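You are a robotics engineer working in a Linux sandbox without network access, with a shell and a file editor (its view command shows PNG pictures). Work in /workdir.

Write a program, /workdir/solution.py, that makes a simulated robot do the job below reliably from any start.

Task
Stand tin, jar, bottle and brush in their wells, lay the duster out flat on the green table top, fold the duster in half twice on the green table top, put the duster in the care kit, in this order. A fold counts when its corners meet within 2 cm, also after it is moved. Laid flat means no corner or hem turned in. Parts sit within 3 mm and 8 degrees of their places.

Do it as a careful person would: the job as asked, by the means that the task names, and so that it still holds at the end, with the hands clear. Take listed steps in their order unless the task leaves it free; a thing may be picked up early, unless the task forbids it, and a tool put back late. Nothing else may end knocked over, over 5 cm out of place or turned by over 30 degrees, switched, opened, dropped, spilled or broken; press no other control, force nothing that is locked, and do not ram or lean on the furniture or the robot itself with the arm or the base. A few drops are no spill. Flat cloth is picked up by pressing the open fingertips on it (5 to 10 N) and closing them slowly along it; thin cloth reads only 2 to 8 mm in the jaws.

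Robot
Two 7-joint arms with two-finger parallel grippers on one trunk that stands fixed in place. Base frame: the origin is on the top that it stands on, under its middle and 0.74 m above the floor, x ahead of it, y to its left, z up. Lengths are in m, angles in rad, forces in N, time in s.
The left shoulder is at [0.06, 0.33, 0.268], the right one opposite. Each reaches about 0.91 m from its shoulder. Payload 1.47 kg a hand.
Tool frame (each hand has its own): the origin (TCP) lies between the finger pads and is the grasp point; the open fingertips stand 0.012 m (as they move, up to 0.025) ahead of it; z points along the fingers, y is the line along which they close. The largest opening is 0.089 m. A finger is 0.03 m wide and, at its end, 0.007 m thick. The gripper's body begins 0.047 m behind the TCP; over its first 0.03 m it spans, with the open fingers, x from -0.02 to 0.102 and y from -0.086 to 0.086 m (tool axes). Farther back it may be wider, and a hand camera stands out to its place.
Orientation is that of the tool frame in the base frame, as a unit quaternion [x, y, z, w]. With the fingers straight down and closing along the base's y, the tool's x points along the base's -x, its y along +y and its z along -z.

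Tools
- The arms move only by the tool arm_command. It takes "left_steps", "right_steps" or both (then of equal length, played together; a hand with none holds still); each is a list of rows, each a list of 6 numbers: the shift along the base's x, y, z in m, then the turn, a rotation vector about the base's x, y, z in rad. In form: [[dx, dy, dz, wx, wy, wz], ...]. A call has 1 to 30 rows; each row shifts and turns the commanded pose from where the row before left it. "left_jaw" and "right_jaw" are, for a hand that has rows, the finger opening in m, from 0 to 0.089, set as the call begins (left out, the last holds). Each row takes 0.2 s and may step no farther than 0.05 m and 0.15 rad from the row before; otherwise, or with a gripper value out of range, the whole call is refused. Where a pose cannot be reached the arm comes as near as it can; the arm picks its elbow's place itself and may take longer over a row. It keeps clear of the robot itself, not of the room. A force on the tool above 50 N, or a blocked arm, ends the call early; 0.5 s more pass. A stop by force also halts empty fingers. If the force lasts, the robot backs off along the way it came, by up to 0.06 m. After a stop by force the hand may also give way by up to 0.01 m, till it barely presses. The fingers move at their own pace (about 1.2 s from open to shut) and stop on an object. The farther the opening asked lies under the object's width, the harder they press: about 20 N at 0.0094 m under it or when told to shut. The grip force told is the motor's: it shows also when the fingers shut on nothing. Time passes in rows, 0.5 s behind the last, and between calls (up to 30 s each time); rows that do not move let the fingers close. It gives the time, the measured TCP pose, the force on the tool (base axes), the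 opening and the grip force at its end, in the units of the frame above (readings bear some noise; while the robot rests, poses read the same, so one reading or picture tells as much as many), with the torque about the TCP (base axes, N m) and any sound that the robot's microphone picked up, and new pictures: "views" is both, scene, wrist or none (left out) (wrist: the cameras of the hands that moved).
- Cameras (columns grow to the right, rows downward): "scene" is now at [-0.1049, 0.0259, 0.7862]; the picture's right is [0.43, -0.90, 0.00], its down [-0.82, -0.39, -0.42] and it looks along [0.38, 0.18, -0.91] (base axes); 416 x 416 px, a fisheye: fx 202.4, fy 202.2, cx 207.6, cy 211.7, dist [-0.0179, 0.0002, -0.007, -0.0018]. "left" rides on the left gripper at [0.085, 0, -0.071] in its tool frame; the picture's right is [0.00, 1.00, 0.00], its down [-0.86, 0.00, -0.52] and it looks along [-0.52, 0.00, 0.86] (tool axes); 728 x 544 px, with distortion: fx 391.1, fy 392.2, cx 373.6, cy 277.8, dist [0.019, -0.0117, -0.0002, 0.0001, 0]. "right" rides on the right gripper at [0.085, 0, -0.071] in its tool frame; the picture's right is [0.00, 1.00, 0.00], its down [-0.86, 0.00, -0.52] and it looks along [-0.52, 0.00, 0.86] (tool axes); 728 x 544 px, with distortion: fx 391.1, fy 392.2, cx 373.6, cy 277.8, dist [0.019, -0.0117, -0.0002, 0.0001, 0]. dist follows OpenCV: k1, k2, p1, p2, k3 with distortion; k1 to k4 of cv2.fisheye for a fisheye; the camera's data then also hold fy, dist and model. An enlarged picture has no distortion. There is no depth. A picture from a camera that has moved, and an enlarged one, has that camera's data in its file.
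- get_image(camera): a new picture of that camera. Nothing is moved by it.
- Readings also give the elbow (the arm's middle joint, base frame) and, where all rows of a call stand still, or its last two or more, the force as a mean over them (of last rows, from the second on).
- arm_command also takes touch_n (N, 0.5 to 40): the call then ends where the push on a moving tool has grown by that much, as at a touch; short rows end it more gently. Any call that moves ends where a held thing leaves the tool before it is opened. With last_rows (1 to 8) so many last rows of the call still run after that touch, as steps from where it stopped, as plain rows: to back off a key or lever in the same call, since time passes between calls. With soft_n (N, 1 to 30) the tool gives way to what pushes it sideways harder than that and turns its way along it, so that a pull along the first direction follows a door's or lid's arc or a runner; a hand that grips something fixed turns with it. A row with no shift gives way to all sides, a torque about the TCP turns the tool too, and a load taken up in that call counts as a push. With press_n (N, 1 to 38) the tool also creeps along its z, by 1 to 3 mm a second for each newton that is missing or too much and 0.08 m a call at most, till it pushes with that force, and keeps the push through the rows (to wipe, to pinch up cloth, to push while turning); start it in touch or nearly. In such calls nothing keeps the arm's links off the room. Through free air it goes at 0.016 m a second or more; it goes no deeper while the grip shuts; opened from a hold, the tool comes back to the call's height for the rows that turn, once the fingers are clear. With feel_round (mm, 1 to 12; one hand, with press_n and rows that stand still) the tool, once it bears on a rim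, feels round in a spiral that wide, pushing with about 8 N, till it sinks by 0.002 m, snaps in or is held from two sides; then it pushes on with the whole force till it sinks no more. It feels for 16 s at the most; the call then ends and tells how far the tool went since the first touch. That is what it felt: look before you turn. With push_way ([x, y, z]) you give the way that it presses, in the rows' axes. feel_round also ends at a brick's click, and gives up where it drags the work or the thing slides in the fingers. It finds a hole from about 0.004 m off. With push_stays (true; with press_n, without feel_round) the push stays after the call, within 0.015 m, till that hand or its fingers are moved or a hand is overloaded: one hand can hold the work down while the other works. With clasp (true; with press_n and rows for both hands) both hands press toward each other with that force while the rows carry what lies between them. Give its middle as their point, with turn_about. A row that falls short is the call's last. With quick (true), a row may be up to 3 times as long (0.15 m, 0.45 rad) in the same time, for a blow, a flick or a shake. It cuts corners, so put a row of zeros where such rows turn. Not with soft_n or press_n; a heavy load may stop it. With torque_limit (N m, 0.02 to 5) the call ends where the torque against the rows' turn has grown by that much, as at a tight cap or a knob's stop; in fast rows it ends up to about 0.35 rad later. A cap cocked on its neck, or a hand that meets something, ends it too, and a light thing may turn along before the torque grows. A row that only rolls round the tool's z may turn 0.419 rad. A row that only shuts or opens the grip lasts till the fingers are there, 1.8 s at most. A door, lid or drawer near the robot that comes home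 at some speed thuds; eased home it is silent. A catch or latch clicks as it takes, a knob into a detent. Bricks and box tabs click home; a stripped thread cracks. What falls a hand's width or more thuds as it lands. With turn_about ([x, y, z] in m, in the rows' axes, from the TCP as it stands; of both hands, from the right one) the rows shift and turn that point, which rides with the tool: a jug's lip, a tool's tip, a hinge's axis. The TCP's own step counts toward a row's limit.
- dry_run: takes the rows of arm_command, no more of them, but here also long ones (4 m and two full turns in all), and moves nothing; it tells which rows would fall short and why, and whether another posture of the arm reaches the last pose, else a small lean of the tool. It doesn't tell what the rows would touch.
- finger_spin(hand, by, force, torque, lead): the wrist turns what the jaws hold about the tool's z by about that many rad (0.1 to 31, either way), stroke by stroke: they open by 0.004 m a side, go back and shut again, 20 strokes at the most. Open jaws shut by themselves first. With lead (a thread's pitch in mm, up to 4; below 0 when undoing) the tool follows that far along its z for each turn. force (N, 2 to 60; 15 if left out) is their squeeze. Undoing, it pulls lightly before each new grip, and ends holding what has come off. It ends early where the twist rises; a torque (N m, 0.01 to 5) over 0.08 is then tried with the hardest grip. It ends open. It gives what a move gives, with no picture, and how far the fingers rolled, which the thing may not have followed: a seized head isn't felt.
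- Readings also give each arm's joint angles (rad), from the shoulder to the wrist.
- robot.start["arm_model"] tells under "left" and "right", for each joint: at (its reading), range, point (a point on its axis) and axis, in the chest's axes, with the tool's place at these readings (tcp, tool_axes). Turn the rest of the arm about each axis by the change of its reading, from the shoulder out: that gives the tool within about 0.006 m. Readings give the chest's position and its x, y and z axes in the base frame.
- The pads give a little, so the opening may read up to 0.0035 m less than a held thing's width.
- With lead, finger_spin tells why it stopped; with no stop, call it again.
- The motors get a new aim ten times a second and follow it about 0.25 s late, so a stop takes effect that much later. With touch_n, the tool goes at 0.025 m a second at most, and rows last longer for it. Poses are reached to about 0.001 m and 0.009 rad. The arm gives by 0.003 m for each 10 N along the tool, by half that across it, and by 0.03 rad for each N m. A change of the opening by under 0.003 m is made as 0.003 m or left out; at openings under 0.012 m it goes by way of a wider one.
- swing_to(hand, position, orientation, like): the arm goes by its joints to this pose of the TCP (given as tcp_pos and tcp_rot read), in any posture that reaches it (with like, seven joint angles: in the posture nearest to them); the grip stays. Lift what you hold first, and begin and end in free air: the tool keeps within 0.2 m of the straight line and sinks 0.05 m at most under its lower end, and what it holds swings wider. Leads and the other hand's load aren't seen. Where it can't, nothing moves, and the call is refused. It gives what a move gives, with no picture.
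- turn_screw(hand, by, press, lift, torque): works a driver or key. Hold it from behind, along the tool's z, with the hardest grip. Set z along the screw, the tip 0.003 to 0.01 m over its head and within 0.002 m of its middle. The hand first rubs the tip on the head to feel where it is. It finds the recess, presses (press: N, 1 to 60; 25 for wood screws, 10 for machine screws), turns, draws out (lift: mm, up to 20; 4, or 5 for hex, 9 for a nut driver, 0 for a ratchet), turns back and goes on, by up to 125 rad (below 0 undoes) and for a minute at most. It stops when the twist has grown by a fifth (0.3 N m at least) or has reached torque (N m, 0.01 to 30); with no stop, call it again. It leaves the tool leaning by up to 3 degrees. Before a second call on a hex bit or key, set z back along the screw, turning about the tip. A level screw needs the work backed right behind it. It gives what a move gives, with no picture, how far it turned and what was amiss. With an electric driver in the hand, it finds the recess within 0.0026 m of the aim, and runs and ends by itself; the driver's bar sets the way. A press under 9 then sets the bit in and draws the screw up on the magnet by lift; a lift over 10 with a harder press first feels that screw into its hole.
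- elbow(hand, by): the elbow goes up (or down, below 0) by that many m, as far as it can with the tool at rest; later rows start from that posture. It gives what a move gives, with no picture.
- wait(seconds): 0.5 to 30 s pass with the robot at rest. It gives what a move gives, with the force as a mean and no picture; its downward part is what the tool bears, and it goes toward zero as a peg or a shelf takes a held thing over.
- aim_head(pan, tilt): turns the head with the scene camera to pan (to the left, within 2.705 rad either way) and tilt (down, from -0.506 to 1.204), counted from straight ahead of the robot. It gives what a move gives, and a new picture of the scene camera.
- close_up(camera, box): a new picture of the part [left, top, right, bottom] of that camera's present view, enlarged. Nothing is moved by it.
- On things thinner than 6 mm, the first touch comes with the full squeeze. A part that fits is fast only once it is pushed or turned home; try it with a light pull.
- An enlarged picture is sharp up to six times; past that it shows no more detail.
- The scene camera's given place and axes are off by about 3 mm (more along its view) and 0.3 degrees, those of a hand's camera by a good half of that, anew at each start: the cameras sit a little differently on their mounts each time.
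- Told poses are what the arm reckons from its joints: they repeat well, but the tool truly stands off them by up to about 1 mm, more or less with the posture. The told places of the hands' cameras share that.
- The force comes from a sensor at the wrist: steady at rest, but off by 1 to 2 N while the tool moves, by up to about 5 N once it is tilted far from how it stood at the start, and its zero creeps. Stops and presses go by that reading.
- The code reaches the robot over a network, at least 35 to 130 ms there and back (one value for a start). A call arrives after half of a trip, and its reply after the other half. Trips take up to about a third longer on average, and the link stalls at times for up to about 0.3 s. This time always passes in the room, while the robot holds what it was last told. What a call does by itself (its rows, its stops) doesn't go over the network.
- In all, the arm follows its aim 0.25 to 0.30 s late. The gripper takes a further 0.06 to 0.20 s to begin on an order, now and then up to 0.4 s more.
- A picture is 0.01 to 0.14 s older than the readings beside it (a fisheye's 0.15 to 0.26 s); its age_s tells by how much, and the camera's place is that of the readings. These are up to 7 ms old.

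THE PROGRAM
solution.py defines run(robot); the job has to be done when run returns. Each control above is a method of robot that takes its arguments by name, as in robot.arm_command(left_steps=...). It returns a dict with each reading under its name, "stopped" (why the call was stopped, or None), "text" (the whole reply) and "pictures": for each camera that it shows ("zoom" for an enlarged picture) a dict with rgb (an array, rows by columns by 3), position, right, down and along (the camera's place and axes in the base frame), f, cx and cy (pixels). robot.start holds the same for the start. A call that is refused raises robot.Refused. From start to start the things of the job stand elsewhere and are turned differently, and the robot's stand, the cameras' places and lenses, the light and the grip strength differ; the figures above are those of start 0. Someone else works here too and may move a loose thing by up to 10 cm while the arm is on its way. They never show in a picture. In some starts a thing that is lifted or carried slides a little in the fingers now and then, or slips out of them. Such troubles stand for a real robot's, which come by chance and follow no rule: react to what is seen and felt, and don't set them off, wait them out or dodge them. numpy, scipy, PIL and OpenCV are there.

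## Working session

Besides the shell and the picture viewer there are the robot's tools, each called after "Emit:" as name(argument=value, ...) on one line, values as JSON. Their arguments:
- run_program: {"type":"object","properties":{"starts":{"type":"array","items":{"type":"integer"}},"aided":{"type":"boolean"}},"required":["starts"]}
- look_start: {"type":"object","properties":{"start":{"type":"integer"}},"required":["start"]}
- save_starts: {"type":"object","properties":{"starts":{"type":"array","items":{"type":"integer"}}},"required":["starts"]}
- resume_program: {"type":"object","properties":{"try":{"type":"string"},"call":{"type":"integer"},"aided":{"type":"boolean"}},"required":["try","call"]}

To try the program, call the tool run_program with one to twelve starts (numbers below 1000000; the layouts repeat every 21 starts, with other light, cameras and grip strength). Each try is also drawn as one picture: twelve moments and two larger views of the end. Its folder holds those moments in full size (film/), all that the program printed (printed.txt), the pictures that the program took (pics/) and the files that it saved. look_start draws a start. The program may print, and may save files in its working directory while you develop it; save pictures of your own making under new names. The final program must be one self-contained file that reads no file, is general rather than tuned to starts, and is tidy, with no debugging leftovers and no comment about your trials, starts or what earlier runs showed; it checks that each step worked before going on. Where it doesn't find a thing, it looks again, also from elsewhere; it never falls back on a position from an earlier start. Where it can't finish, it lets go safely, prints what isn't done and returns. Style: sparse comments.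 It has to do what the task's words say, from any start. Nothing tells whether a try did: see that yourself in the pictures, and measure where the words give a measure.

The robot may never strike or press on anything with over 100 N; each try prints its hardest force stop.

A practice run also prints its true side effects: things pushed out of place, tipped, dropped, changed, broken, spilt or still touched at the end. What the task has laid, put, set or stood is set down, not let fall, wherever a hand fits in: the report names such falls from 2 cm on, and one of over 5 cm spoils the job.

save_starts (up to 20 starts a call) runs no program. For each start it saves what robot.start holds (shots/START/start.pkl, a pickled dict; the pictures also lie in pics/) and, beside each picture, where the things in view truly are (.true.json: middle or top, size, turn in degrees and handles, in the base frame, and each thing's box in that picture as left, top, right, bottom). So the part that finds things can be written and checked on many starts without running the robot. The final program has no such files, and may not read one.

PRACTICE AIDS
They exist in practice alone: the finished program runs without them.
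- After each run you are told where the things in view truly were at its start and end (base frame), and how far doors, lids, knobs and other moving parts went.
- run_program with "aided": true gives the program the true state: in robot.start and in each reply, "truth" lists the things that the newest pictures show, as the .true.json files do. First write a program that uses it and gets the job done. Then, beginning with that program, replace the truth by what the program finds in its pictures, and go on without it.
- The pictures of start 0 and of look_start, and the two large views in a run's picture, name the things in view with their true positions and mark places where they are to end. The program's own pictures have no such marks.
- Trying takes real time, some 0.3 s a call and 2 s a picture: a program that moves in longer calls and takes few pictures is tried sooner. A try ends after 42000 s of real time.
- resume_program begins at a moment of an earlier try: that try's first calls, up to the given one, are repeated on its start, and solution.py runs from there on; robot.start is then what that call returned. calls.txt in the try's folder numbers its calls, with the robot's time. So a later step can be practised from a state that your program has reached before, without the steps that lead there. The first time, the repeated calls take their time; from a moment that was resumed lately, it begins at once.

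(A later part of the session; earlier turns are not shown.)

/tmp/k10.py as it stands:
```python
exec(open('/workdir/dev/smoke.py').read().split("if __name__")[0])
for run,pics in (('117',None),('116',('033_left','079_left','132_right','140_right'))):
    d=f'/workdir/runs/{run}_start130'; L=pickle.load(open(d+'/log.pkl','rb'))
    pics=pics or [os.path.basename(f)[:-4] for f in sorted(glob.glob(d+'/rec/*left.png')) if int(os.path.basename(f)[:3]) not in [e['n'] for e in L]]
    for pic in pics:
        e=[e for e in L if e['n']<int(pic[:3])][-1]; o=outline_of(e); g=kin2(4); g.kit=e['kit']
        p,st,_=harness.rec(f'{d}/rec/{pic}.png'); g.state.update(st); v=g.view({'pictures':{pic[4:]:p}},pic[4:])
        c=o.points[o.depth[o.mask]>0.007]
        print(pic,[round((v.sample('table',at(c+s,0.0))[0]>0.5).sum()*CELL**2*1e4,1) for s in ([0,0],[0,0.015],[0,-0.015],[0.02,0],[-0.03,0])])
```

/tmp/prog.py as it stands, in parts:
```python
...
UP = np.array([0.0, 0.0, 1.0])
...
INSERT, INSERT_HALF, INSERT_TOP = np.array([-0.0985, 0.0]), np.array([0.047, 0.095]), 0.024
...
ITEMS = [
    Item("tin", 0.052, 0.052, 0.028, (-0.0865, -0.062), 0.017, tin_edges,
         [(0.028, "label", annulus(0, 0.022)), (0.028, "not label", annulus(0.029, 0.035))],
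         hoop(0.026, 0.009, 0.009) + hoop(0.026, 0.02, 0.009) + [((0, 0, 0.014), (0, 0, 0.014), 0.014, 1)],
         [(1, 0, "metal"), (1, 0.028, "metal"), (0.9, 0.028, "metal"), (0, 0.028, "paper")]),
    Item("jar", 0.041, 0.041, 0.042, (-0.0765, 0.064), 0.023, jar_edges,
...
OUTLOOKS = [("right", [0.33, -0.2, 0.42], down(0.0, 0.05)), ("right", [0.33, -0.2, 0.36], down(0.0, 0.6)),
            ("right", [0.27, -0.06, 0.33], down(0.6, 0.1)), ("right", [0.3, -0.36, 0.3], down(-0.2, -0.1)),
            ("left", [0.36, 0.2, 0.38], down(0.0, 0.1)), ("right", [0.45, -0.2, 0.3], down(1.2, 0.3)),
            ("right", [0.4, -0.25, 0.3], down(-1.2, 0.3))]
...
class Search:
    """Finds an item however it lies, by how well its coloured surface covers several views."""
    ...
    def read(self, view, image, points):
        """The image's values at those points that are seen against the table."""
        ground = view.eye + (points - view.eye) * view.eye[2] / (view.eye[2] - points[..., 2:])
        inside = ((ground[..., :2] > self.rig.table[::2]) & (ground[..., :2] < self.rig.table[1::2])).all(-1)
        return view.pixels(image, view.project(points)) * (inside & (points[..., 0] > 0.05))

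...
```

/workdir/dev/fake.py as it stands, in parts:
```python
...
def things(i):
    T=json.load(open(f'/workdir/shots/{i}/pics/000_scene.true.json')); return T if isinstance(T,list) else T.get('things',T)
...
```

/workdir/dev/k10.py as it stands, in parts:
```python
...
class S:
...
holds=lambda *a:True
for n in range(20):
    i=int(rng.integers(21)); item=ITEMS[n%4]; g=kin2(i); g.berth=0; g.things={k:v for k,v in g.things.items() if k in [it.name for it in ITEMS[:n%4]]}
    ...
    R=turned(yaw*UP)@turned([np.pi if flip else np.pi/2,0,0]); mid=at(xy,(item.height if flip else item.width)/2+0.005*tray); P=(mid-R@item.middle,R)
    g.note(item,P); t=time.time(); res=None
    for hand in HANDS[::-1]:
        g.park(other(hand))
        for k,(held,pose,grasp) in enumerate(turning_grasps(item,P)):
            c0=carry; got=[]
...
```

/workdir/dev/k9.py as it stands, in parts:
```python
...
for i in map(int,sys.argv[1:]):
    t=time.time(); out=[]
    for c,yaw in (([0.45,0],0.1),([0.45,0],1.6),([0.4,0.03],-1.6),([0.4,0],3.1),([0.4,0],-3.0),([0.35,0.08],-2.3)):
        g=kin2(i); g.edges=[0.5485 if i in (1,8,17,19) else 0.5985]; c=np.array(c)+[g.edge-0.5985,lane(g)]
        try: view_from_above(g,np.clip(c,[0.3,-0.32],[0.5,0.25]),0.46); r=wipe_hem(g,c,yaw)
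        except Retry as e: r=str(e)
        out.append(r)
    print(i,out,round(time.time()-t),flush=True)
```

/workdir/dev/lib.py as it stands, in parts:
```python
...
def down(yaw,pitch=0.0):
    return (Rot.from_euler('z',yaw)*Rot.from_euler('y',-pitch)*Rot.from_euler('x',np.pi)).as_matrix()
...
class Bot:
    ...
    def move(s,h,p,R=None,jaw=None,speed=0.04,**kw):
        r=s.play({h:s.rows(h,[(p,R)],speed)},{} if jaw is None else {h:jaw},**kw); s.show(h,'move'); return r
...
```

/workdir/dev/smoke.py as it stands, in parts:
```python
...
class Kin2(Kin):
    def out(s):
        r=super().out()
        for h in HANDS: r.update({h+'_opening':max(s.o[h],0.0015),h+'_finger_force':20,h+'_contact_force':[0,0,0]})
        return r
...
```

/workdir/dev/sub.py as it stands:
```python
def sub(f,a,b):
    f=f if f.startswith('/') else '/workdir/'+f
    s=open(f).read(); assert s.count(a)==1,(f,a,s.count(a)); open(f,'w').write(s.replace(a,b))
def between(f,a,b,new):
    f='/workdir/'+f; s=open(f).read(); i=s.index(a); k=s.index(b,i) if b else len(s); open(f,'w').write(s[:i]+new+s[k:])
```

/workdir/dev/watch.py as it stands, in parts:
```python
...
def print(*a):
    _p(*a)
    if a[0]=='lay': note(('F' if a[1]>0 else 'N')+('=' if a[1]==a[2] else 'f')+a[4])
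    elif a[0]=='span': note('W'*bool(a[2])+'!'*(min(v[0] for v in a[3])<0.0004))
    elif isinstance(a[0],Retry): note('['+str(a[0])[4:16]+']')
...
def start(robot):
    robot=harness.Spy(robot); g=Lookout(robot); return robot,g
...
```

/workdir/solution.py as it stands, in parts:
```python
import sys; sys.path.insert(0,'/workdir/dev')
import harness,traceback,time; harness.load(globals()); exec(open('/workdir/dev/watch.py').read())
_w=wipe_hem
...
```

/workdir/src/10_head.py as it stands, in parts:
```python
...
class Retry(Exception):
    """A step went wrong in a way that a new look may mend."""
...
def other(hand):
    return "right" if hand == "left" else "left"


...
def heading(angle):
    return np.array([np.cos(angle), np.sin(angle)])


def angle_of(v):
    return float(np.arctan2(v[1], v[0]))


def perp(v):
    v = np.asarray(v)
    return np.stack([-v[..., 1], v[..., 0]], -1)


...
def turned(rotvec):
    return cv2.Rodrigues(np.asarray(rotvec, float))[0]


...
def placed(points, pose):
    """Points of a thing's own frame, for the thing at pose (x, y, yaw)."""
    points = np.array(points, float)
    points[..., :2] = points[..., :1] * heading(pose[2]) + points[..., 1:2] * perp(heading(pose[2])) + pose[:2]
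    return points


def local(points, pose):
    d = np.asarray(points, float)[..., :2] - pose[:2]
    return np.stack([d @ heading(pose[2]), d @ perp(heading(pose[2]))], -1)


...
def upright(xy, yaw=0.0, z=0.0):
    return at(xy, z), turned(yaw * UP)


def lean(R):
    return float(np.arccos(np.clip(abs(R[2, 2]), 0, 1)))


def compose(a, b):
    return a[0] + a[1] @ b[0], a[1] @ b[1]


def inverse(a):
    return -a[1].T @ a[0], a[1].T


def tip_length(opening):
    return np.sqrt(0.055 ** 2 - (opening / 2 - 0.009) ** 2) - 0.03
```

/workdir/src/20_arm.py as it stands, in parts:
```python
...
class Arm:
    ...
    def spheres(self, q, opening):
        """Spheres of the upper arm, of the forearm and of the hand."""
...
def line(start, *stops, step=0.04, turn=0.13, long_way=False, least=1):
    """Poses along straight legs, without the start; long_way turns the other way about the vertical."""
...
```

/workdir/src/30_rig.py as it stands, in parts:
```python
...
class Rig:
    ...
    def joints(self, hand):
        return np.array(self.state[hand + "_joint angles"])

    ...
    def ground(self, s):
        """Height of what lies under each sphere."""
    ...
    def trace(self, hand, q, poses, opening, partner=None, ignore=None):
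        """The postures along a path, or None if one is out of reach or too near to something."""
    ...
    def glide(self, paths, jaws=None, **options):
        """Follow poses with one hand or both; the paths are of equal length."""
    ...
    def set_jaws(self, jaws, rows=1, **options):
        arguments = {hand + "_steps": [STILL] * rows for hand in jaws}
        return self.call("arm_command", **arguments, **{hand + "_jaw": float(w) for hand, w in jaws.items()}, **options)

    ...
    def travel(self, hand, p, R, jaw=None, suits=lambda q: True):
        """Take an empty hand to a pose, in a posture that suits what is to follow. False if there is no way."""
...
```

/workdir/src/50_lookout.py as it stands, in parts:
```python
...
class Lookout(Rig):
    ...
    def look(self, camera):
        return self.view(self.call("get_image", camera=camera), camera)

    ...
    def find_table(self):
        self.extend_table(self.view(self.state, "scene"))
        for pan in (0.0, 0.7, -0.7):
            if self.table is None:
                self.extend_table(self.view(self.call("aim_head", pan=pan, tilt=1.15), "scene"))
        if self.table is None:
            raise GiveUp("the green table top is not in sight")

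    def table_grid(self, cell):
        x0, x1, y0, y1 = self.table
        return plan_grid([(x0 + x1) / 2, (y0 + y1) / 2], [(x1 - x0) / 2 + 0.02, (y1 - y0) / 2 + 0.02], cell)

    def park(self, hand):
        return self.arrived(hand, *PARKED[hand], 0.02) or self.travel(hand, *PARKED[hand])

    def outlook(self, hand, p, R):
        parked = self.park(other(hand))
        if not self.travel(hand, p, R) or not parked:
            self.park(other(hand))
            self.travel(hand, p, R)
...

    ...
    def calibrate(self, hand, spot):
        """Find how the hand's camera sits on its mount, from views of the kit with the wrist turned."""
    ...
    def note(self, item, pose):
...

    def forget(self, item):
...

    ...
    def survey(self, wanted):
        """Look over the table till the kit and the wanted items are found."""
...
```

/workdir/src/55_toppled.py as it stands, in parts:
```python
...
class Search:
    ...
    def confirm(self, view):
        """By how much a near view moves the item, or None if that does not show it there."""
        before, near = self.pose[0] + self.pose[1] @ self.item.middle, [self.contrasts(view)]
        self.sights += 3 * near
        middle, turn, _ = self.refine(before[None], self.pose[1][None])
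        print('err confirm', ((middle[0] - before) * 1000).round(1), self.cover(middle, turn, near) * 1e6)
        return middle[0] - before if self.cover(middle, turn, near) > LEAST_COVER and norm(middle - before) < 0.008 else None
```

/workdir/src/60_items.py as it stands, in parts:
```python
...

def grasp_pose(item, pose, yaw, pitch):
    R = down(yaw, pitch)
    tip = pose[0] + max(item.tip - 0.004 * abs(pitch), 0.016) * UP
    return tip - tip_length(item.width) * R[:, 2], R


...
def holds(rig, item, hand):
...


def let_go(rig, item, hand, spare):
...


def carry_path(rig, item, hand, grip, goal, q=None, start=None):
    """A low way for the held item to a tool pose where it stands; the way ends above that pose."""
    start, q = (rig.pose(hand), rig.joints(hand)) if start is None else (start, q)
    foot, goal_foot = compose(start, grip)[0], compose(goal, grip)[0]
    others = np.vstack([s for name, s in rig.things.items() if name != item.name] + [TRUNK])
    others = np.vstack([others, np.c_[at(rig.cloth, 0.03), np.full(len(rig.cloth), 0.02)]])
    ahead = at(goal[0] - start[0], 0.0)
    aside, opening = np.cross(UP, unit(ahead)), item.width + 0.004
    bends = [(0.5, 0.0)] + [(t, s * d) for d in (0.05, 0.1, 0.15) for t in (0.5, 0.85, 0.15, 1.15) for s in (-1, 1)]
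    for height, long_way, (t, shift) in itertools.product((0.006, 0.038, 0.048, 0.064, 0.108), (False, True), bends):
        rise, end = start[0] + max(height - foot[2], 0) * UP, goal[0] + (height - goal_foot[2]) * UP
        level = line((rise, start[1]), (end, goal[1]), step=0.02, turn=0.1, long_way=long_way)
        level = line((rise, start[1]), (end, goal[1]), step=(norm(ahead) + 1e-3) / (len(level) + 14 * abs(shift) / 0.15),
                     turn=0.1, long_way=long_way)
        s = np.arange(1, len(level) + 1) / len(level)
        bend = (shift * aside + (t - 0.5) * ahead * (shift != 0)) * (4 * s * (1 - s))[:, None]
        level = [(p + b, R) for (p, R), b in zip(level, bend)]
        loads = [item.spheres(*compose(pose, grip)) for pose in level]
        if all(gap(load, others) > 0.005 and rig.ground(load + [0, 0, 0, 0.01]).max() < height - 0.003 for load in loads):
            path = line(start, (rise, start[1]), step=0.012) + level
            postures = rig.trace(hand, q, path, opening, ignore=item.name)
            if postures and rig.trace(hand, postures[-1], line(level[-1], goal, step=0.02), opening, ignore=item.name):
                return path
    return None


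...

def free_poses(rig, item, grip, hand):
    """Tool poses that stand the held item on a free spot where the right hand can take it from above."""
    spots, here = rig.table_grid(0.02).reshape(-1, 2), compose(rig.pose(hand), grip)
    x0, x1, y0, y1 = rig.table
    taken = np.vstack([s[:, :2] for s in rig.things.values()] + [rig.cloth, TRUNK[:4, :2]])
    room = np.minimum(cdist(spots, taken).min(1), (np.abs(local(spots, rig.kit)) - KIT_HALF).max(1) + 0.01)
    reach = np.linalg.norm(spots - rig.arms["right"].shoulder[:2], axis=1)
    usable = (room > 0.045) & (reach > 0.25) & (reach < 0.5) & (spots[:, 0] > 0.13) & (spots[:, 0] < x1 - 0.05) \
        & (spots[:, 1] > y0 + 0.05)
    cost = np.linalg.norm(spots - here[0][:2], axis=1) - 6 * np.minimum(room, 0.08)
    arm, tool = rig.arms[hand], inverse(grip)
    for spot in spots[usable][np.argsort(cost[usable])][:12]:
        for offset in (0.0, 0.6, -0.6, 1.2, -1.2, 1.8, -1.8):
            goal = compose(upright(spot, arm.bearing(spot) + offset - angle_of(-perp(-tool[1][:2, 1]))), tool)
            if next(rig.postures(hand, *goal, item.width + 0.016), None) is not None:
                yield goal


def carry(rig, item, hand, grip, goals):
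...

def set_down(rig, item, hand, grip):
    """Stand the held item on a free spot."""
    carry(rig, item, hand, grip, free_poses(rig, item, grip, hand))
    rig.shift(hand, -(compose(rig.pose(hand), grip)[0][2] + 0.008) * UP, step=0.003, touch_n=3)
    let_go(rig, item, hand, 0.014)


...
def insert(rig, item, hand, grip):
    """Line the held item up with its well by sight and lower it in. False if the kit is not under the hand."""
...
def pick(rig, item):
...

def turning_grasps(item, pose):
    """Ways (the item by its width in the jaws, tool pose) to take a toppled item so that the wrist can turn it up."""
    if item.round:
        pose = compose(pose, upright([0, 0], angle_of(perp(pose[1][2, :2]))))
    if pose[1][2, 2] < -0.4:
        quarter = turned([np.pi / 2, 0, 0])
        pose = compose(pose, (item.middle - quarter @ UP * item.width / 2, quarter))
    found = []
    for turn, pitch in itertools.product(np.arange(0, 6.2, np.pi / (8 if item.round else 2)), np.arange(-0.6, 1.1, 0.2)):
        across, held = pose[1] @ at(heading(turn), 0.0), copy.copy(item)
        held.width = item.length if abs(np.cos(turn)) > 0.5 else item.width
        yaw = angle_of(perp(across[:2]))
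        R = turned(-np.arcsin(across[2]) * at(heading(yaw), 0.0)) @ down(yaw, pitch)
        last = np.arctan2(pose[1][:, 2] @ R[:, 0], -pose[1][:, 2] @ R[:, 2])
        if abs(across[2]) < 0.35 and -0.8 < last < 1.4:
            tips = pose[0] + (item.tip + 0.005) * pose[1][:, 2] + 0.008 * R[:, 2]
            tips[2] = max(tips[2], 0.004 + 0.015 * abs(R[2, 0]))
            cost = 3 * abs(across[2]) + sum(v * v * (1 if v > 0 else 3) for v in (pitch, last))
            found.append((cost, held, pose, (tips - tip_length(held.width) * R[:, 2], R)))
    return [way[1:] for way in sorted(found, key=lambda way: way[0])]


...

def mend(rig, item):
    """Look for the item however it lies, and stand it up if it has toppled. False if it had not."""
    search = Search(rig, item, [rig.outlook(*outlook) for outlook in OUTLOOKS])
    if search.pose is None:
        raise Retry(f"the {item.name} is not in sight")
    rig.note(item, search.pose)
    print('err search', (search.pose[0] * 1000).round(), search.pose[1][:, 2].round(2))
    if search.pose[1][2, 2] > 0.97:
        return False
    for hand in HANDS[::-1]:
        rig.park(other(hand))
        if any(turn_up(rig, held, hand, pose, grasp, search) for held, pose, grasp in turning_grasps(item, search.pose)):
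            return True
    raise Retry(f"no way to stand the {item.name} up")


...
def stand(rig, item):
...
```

```bash
cd /workdir; cat > /tmp/e7.py <<'E'
import sys; sys.path.insert(0,'/workdir/dev')
from sub import *
f='src/60_items.py'
sub(f,'''def carry_path(rig, item, hand, grip, goal, q=None, start=None):''','''def carry_path(rig, item, hand, grip, goal):''')
sub(f,'''    start, q = (rig.pose(hand), rig.joints(hand)) if start is None else (start, q)
''','''    start, q, others = rig.pose(hand), rig.joints(hand), obstacles(rig, item)
''')
sub(f,'''    others = np.vstack([s for name, s in rig.things.items() if name != item.name] + [TRUNK])
    others = np.vstack([others, np.c_[at(rig.cloth, 0.03), np.full(len(rig.cloth), 0.02)]])
''','')
sub(f,'def carry_path(','''def obstacles(rig, item):
    cloth = np.c_[at(rig.cloth, 0.03), np.full(len(rig.cloth), 0.02)]
    return np.vstack([s for name, s in rig.things.items() if name != item.name] + [TRUNK, cloth])


def carry_path(''')
between(f,'def free_poses(','    x0, x1','''def free_poses(rig, item, grip, hand, near):
    """Tool poses that stand the held item on a free spot where the right hand can take it from above."""
    spots = rig.table_grid(0.02).reshape(-1, 2)
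''')
sub(f,'''    taken = np.vstack([s[:, :2] for s in rig.things.values()] + [rig.cloth, TRUNK[:4, :2]])
    room = np.minimum(cdist(spots, taken).min(1),''','''    room = np.minimum(cdist(spots, obstacles(rig, item)[:, :2]).min(1),''')
sub(f,'spots - here[0][:2]','spots - near[:2]')
sub(f,'cost[usable])][:12]:','cost[usable])][:72:6]:')
sub(f,'''item.width + 0.016), None)''','''item.width + 0.016, ignore=item.name), None)''')
sub(f,'''    """Stand the held item on a free spot."""
    carry(rig, item, hand, grip, free_poses(rig, item, grip, hand))
''','')
sub(f,'''            set_down(rig, item, hand, grip)
    return False''','''            carry(rig, item, hand, grip, free_poses(rig, item, grip, hand, rig.pose(hand)[0]))
            set_down(rig, item, hand, grip)
    return False''')
between(f,'def turning_grasps(','def mend(','''def turning_grasps(item, pose, quarters):
    """Ways (item, its pose, tool pose) to take a toppled item and turn it till it is so many quarter turns from upright.
    The item is given in the frame that is upright then, and with its width between the fingers."""
    roll, tip = angle_of(perp(pose[1][2, :2])), turned([quarters * np.pi / 2, 0, 0])
    R, height = turned((roll if item.round else np.pi * round(roll / np.pi)) * UP) @ tip, (item.height, item.width)[quarters % 2]
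    change = item.middle - height / 2 * R[:, 2], R
    pose, found = compose(pose, change), []
    for turn, pitch in itertools.product(np.arange(0, 6.2, np.pi / (8 if item.round else 2)), np.arange(-0.6, 1.1, 0.2)):
        across, held = pose[1] @ at(heading(turn), 0.0), copy.copy(item)
        held.width, held.beads = item.length if abs(np.cos(turn)) > 0.5 else item.width, item.spheres(*inverse(change))
        yaw = angle_of(perp(across[:2]))
        R = turned(-across[2] * at(heading(yaw), 0.0)) @ down(yaw, pitch)
        last = np.arctan2(pose[1][:, 2] @ R[:, 0], -pose[1][:, 2] @ R[:, 2])
        if abs(across[2]) < 0.35 and -0.8 < last < 1.4:
            tips = pose[0] + np.clip(height / 2 + 0.007 * abs(last), 0.018, 0.038) * pose[1][:, 2] + 0.008 * R[:, 2]
            tips[2] = max(tips[2], 0.004 + 0.015 * abs(R[2, 0]))
            cost = 3 * abs(across[2]) + sum(v * v * (1 if v > 0 else 3) for v in (pitch, last))
            found.append((cost, held, pose, (tips - tip_length(held.width) * R[:, 2], R)))
    return [way[1:] for way in sorted(found, key=lambda way: way[0])]


def turning_path(rig, item, hand, q, start, grip):
    """A way from a tool pose that lifts the held item and turns it upright over a free spot, or None."""
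    others = obstacles(rig, item)
    for goal in free_poses(rig, item, grip, hand, start[0]):
        for rise, long_way in itertools.product((0.022, 0.046), (False, True)):
            top = start[0] + rise * UP, start[1]
            turn = line(top, (goal[0] + rise * UP, goal[1]), step=0.02, turn=0.1, long_way=long_way)
            load = np.vstack([item.spheres(*compose(pose, grip)) for pose in turn])
            if gap(load, others) > 0.004 and (load[:, 2] - load[:, 3] - rig.ground(load)).min() > 0.007:
                path = line(start, top, step=0.01) + turn
                if rig.trace(hand, q, path + line(path[-1], goal, step=0.02), item.width + 0.004, ignore=item.name):
                    return path
    return None


def turn_up(rig, item, hand, pose, grasp, search):
    """Take a toppled item with the tool at this pose and stand it up. False if the hand cannot."""
    def suits(q):
        postures = rig.trace(hand, q, line(hover, grasp, step=0.01), jaw, ignore=item.name)
        return bool(postures and rig.trace(hand, postures[-1], path, item.width + 0.004, ignore=item.name))

    jaw, hover, grip = min(item.width + 0.018, 0.089), (grasp[0] + 0.075 * UP, grasp[1]), compose(inverse(grasp), pose)
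    posture = next(rig.postures(hand, *grasp, jaw, ignore=item.name), None)
    path = posture is not None and turning_path(rig, item, hand, posture, grasp, grip)
    if not path or not rig.travel(hand, *hover, jaw, suits):
        return False
    shift = search.confirm(rig.look(hand))
    if shift is None:
        raise Retry(f"the {item.name} has moved")
    rig.move(hand, grasp[0] + shift + 0.05 * UP)
    if not rig.move(hand, grasp[0] + shift, step=0.005, touch_n=4)["stopped"]:
        rig.set_jaws({hand: item.width - 0.01})
    rig.forget(item)
    if holds(rig, item, hand):
        rig.glide({hand: path})
    if not holds(rig, item, hand):
        let_go(rig, item, hand, 0.014)
        raise Retry(f"the {item.name} is not between the fingers")
    set_down(rig, item, hand, grip)
    return True


''')
sub(f,'''    for hand in HANDS[::-1]:
        rig.park(other(hand))
        if any(turn_up(rig, held, hand, pose, grasp, search) for held, pose, grasp in turning_grasps(item, search.pose)):''','''    for quarters, hand in itertools.product(range(3), HANDS[::-1]):
        rig.park(other(hand))
        if any(turn_up(rig, held, hand, pose, grasp, search) for held, pose, grasp in turning_grasps(item, search.pose, quarters)):''')
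sub('src/55_toppled.py','return middle[0] - before if','return at(middle[0] - before, 0.0) if')
sub('dev/k10.py','''    for hand in HANDS[::-1]:
''','''    for qu,hand in itertools.product(range(3),HANDS[::-1]):
''')
between('dev/k10.py','        for k,(held','        if res','''        for k,(held,pose,grasp) in enumerate(turning_grasps(item,P,qu)):
            try: ok=turn_up(g,held,hand,pose,grasp,S())
            except Retry as e: ok=str(e)
            if ok: E=compose(g.pose(hand),compose(inverse(grasp),P)); res=(qu,hand,k,ok,E[0].round(2),E[1][2,2].round(2),round(lean(grasp[1]),2),round(lean(g.pose(hand)[1]),2)); break
''')
E
python /tmp/e7.py; export OMP_NUM_THREADS=1 OPENBLAS_NUM_THREADS=1; (timeout 400 python dev/k10.py 1 > /tmp/a.txt 2>&1 &) ; timeout 400 python dev/k10.py 2 > /tmp/b.txt 2>&1; sleep 5; cat /tmp/a.txt /tmp/b.txt
```

```text
9 tin [ 0.29 -0.07] 2.6   (0, 'right', 0, True, array([ 0.29, -0.05,  0.11]), np.float64(1.0), 0.4, 1.17) 0 s
10 jar [ 0.26 -0.08] 1.9   (0, 'right', 0, True, array([ 0.27, -0.08,  0.1 ]), np.float64(1.0), 0.4, 1.17) 1 s
2 bottle [ 0.19 -0.23] 1.3   (0, 'right', 3, True, array([ 0.26, -0.01,  0.09]), np.float64(1.0), 0.6, 0.97) 13 s
9 brush [ 0.23 -0.09] 1.8   (0, 'right', 0, True, array([ 0.27, -0.07,  0.11]), np.float64(1.0), 0.4, 1.17) 2 s
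10 tin [ 0.43 -0.33] 1.7 tray  (0, 'right', 0, True, array([ 0.43, -0.02,  0.11]), np.float64(1.0), 0.4, 1.17) 1 s
10 jar [ 0.2  -0.01] 3.3   (0, 'right', 0, True, array([0.19, 0.  , 0.1 ]), np.float64(1.0), 0.4, 1.17) 0 s
6 bottle [ 0.15 -0.18] 2.9  flip (1, 'right', 0, True, array([0.19, 0.  , 0.12]), np.float64(0.0), 0.4, 1.17) 4 s
2 brush [ 0.16 -0.14] 5.4   (1, 'right', 0, True, array([ 0.16, -0.1 ,  0.12]), np.float64(0.0), 0.0, 0.0) 1 s
4 tin [ 0.23 -0.06] 3.2   (0, 'right', 0, True, array([ 0.23, -0.05,  0.11]), np.float64(1.0), 0.4, 1.17) 2 s
12 jar [ 0.44 -0.16] 4.3 tray  (0, 'right', 0, True, array([ 0.25, -0.11,  0.1 ]), np.float64(1.0), 0.4, 1.17) 2 s
15 bottle [ 0.21 -0.08] 1.2   (0, 'right', 0, True, array([0.23, 0.04, 0.09]), np.float64(1.0), 0.4, 1.17) 3 s
16 brush [ 0.17 -0.06] 5.4   (1, 'right', 0, True, array([ 0.15, -0.04,  0.12]), np.float64(-0.0), 0.0, 0.0) 16 s
17 tin [ 0.14 -0.13] 4.5   (0, 'right', 0, True, array([ 0.13, -0.09,  0.11]), np.float64(1.0), 0.4, 1.17) 0 s
18 jar [ 0.22 -0.14] 5.1  flip (2, 'right', 0, True, array([ 0.22, -0.12,  0.14]), np.float64(-1.0), 0.0, 0.0) 5 s
20 bottle [ 0.45 -0.16] 3.7 tray  (0, 'right', 0, True, array([ 0.45, -0.02,  0.09]), np.float64(1.0), 0.4, 1.17) 0 s
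20 brush [ 0.15 -0.12] 5.8   (1, 'right', 0, True, array([ 0.16, -0.09,  0.12]), np.float64(0.0), 0.0, 0.0) 1 s
19 tin [ 0.22 -0.06] 0.4   (1, 'right', 0, True, array([ 0.17, -0.06,  0.12]), np.float64(-0.0), 0.0, 0.0) 0 s
17 jar [ 0.28 -0.26] 4.4   (0, 'left', 0, True, array([ 0.23, -0.13,  0.1 ]), np.float64(1.0), 0.4, 1.17) 1 s
15 bottle [ 0.28 -0.38] 1.7   (0, 'right', 1, True, array([0.31, 0.06, 0.08]), np.float64(1.0), 1.0, 0.57) 8 s
3 brush [ 0.49 -0.22] 4.6 tray  (0, 'right', 0, True, array([ 0.47, -0.06,  0.11]), np.float64(1.0), 0.4, 1.17) 0 s
17 tin [ 0.25 -0.07] 0.6   (0, 'right', 0, True, array([0.23, 0.01, 0.11]), np.float64(1.0), 0.4, 1.17) 1 s
5 jar [ 0.21 -0.36] 1.7   (0, 'right', 3, True, array([0.27, 0.06, 0.1 ]), np.float64(1.0), 0.6, 0.97) 11 s
4 bottle [ 0.3  -0.13] 2.7   (0, 'right', 0, True, array([ 0.27, -0.15,  0.09]), np.float64(1.0), 0.4, 1.17) 2 s
13 brush [ 0.37 -0.01] 4.3   (0, 'right', 0, True, array([ 0.35, -0.  ,  0.11]), np.float64(1.0), 0.4, 1.17) 1 s
7 tin [ 0.49 -0.27] 4.9 tray  (0, 'right', 1, True, array([ 0.29, -0.07,  0.1 ]), np.float64(1.0), 1.0, 0.57) 2 s
8 jar [ 0.25 -0.03] 3.0   (1, 'right', 0, True, array([0.2 , 0.04, 0.12]), np.float64(0.0), 0.0, 0.0) 1 s
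11 bottle [ 0.18 -0.34] 1.3  flip (1, 'right', 4, True, array([ 0.27, -0.04,  0.12]), np.float64(0.0), 0.8, 0.77) 12 s
14 brush [ 0.29 -0.18] 3.7   (0, 'right', 0, True, array([ 0.23, -0.06,  0.11]), np.float64(1.0), 0.4, 1.17) 1 s
9 tin [ 0.3  -0.04] 3.9   (0, 'right', 0, True, array([ 0.29, -0.03,  0.11]), np.float64(1.0), 0.4, 1.17) 1 s
18 jar [ 0.48 -0.12] 3.3 tray  (0, 'right', 0, True, array([0.38, 0.04, 0.1 ]), np.float64(1.0), 0.4, 1.17) 1 s
1 bottle [ 0.18 -0.37] 4.4   (1, 'right', 58, True, array([ 0.28, -0.21,  0.12]), np.float64(0.0), 0.4, 0.4) 5 s
4 brush [ 0.3  -0.04] 5.3   (0, 'right', 0, True, array([ 0.33, -0.01,  0.11]), np.float64(1.0), 0.4, 1.17) 3 s
9 tin [ 0.21 -0.31] 1.1   (1, 'right', 48, True, array([ 0.27, -0.2 ,  0.12]), np.float64(-0.0), 0.4, 0.4) 18 s
8 jar [ 0.15 -0.06] 0.6  flip (1, 'right', 1, True, array([0.17, 0.05, 0.12]), np.float64(0.0), 1.0, 0.57) 3 s
5 bottle [ 0.4  -0.11] 4.7 tray  (0, 'right', 0, True, array([0.31, 0.06, 0.09]), np.float64(1.0), 0.4, 1.17) 1 s
9 brush [ 0.32 -0.01] 1.4   (0, 'right', 0, True, array([0.33, 0.01, 0.11]), np.float64(1.0), 0.4, 1.17) 0 s
2 tin [ 0.25 -0.03] 4.9   (0, 'right', 0, True, array([ 0.26, -0.01,  0.11]), np.float64(1.0), 0.4, 1.17) 2 s
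14 jar [ 0.14 -0.27] 0.1   (1, 'right', 64, True, array([ 0.27, -0.15,  0.12]), np.float64(-0.0), 0.6, 0.6) 1 s
12 bottle [ 0.18 -0.36] 6.2   (0, 'right', 1, True, array([ 0.43, -0.39,  0.08]), np.float64(1.0), 1.0, 0.57) 5 s
17 brush [ 0.43 -0.2 ] 2.3 tray  (0, 'right', 0, True, array([0.35, 0.03, 0.11]), np.float64(1.0), 0.4, 1.17) 0 s
```

```bash
cd /workdir; python - <<'E'
s=open('dev/k10.py').read()
i=s.index("    g.note(item,P)")
s=s[:i]+'''    t=time.time(); out=[]
    for _ in range(4):
        g.note(item,P); res=None
        for qu,hand in itertools.product(range(3),HANDS[::-1]):
            g.park(other(hand))
            for k,(held,pose,grasp) in enumerate(turning_grasps(item,P,qu)):
                try: ok=turn_up(g,held,hand,pose,grasp,S())
                except Retry as e: ok=str(e)
                if ok:
                    E=compose(g.pose(hand),compose(inverse(grasp),P)); s=item.spheres(*E); P=(E[0]-(s[:,2]-s[:,3]).min()*UP,E[1]); res=f'{qu}{hand[0]}{k}{P[0][:2].round(2)}'+('' if ok is True else ok); break
            if res: break
        out.append(res)
        if not res or P[1][2,2]>0.9: break
    if len(out)>1 or not res: _print(i,item.name,xy.round(2),round(yaw,1),'tray'*tray,'flip'*flip,out,round(time.time()-t),'s',flush=True)
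'''
open('dev/k10.py','w').write(s.replace('range(20)','range(32)'))
E
export OMP_NUM_THREADS=1 OPENBLAS_NUM_THREADS=1; (timeout 300 python dev/k10.py 1 > /tmp/a.txt 2>&1 &) ; timeout 300 python dev/k10.py 2 > /tmp/b.txt 2>&1; sleep 5; cat /tmp/a.txt /tmp/b.txt; cat dev/l.sh
```

```text
6 bottle [ 0.15 -0.18] 2.9  flip ['1r0[0.19 0.  ]', '1r0[0.18 0.03]', '1r1[0.18 0.03]', '1r1[0.18 0.03]'] 8 s
2 brush [ 0.16 -0.14] 5.4   ['1r0[ 0.16 -0.1 ]', '0r0[ 0.26 -0.03]'] 3 s
16 brush [ 0.17 -0.06] 5.4   ['1r0[ 0.15 -0.04]', '0r0[0.23 0.01]'] 17 s
18 jar [ 0.22 -0.14] 5.1  flip ['2r0[ 0.22 -0.12]', '1r0[ 0.27 -0.03]', '0r0[ 0.28 -0.06]'] 7 s
20 brush [ 0.15 -0.12] 5.8   ['1r0[ 0.16 -0.09]', '0r0[ 0.25 -0.02]'] 3 s
19 tin [ 0.22 -0.06] 0.4   ['1r0[ 0.17 -0.06]', '0r0[0.19 0.07]'] 2 s
10 tin [ 0.3  -0.05] 4.0  flip ['1r0[ 0.29 -0.05]', '0r0[ 0.29 -0.02]'] 1 s
13 jar [ 0.23 -0.35] 1.6   ['1r25[ 0.25 -0.17]', '0r0[ 0.27 -0.02]'] 13 s
8 jar [ 0.25 -0.03] 3.0   ['1r0[0.2  0.04]', '0r0[0.22 0.03]'] 1 s
11 bottle [ 0.18 -0.34] 1.3  flip ['1r4[ 0.27 -0.04]', '0r0[ 0.28 -0.08]'] 12 s
1 bottle [ 0.18 -0.37] 4.4   ['1r58[ 0.28 -0.21]', '0r1[ 0.22 -0.13]'] 5 s
9 tin [ 0.21 -0.31] 1.1   ['1r48[ 0.27 -0.2 ]', '0r0[ 0.29 -0.03]'] 17 s
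8 jar [ 0.15 -0.06] 0.6  flip ['1r1[0.17 0.05]', '1r0[0.17 0.05]', '1r0[0.17 0.05]', '1r0[0.24 0.06]'] 10 s
14 jar [ 0.14 -0.27] 0.1   ['1r64[ 0.27 -0.15]', '0l0[ 0.25 -0.16]'] 5 s
16 tin [ 0.14 -0.32] 1.3  flip ['1r4[ 0.27 -0.  ]', '0r0[ 0.29 -0.01]'] 10 s
4 brush [ 0.38 -0.04] 5.5   ['1r0[0.37 0.01]', '0r0[ 0.39 -0.01]'] 2 s
15 bottle [ 0.18 -0.38] 5.7   ['1r48[0.29 0.  ]', '0r0[ 0.26 -0.02]'] 4 s
11 brush [ 0.23 -0.2 ] 5.2  flip ['2r4[ 0.27 -0.18]', '1r0[ 0.28 -0.2 ]', '0r0[ 0.28 -0.22]'] 11 s
grep -hE '^## .|^      > [^s]' /workdir/runs/$1*/trace.txt | cut -c4-${2:-200}
```

```bash
cd /workdir; python - <<'E'
import sys; sys.path.insert(0,'/workdir/dev')
from sub import *
sub('src/60_items.py','free_poses(rig, item, grip, hand, start[0]):','free_poses(rig, item, grip, hand, (start[0][:2] + ROOMY) / 2):')
sub('src/60_items.py','def grasp_pose(','ROOMY = np.array([0.32, -0.04])\n\n\ndef grasp_pose(')
E
cat > dev/u1.py <<'E'
import sys; sys.path.insert(0,'/workdir/dev')
import harness,traceback,time; harness.load(globals()); exec(open('/workdir/dev/watch.py').read())
class S:
    def confirm(s,v): return np.zeros(3)
def tell(g,item,label):
    t=[t for t in g.robot.truth if item.name in t['name'] and 'centre' in t]; print(label,item.name,'n',g.robot.n,t and (t[0]['centre'],t[0].get('tilt')))
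def topple(g,item,P,qu):
    for roll in (0,np.pi,1.57,-1.57)[:4 if item.round else 2]:
        Q=compose(P,upright([0,0],roll)); Q=Q[0],Q[1]@turned([-0.001,0,0])
        for held,pose,grasp in turning_grasps(item,Q,qu):
            if abs(grasp[1][:,1]@pose[1][:,0])>0.99 and turn_up(g,held,'right',pose,grasp,S()): return True
def run(robot):
    robot,g=start(robot); g.find_table(); n=int(os.getcwd().split('start')[-1]); item=ITEMS[n%4]; mode=n//4%3
    try:
        g.survey([item]); g.calibrate('right',placed(INSERT/2,g.kit)); g.survey([item])
        if mode<2:
            print('toppled',topple(g,item,g.poses[item.name],1))
            if mode==1:
                s=Search(g,item,[g.outlook(*o) for o in OUTLOOKS[:4]]); g.note(item,s.pose); print('toppled',topple(g,item,s.pose,2))
        else:
            hand,pitch,grip=pick(g,item); spot=placed([0.03,0.09*np.sign(local(np.zeros(2),g.kit)[1])],g.kit); tool=inverse(grip)
            carry(g,item,hand,grip,[compose(upright(spot,y-angle_of(perp(tool[1][:2,1])),0.031),tool) for y in (0.3,0,-0.5)])
            g.set_jaws({hand:0.089}); g.shift(hand,0.09*UP)
        g.outlook(*OUTLOOKS[0]); tell(g,item,'before')
        stand(g,item); tell(g,item,'after')
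    except GiveUp as e: print('GIVEUP',e)
    except Exception: print('CRASH',traceback.format_exc()[-900:].replace('\n',' '))
E
cp dev/u1.py solution.py
```

```text
(no output)
```

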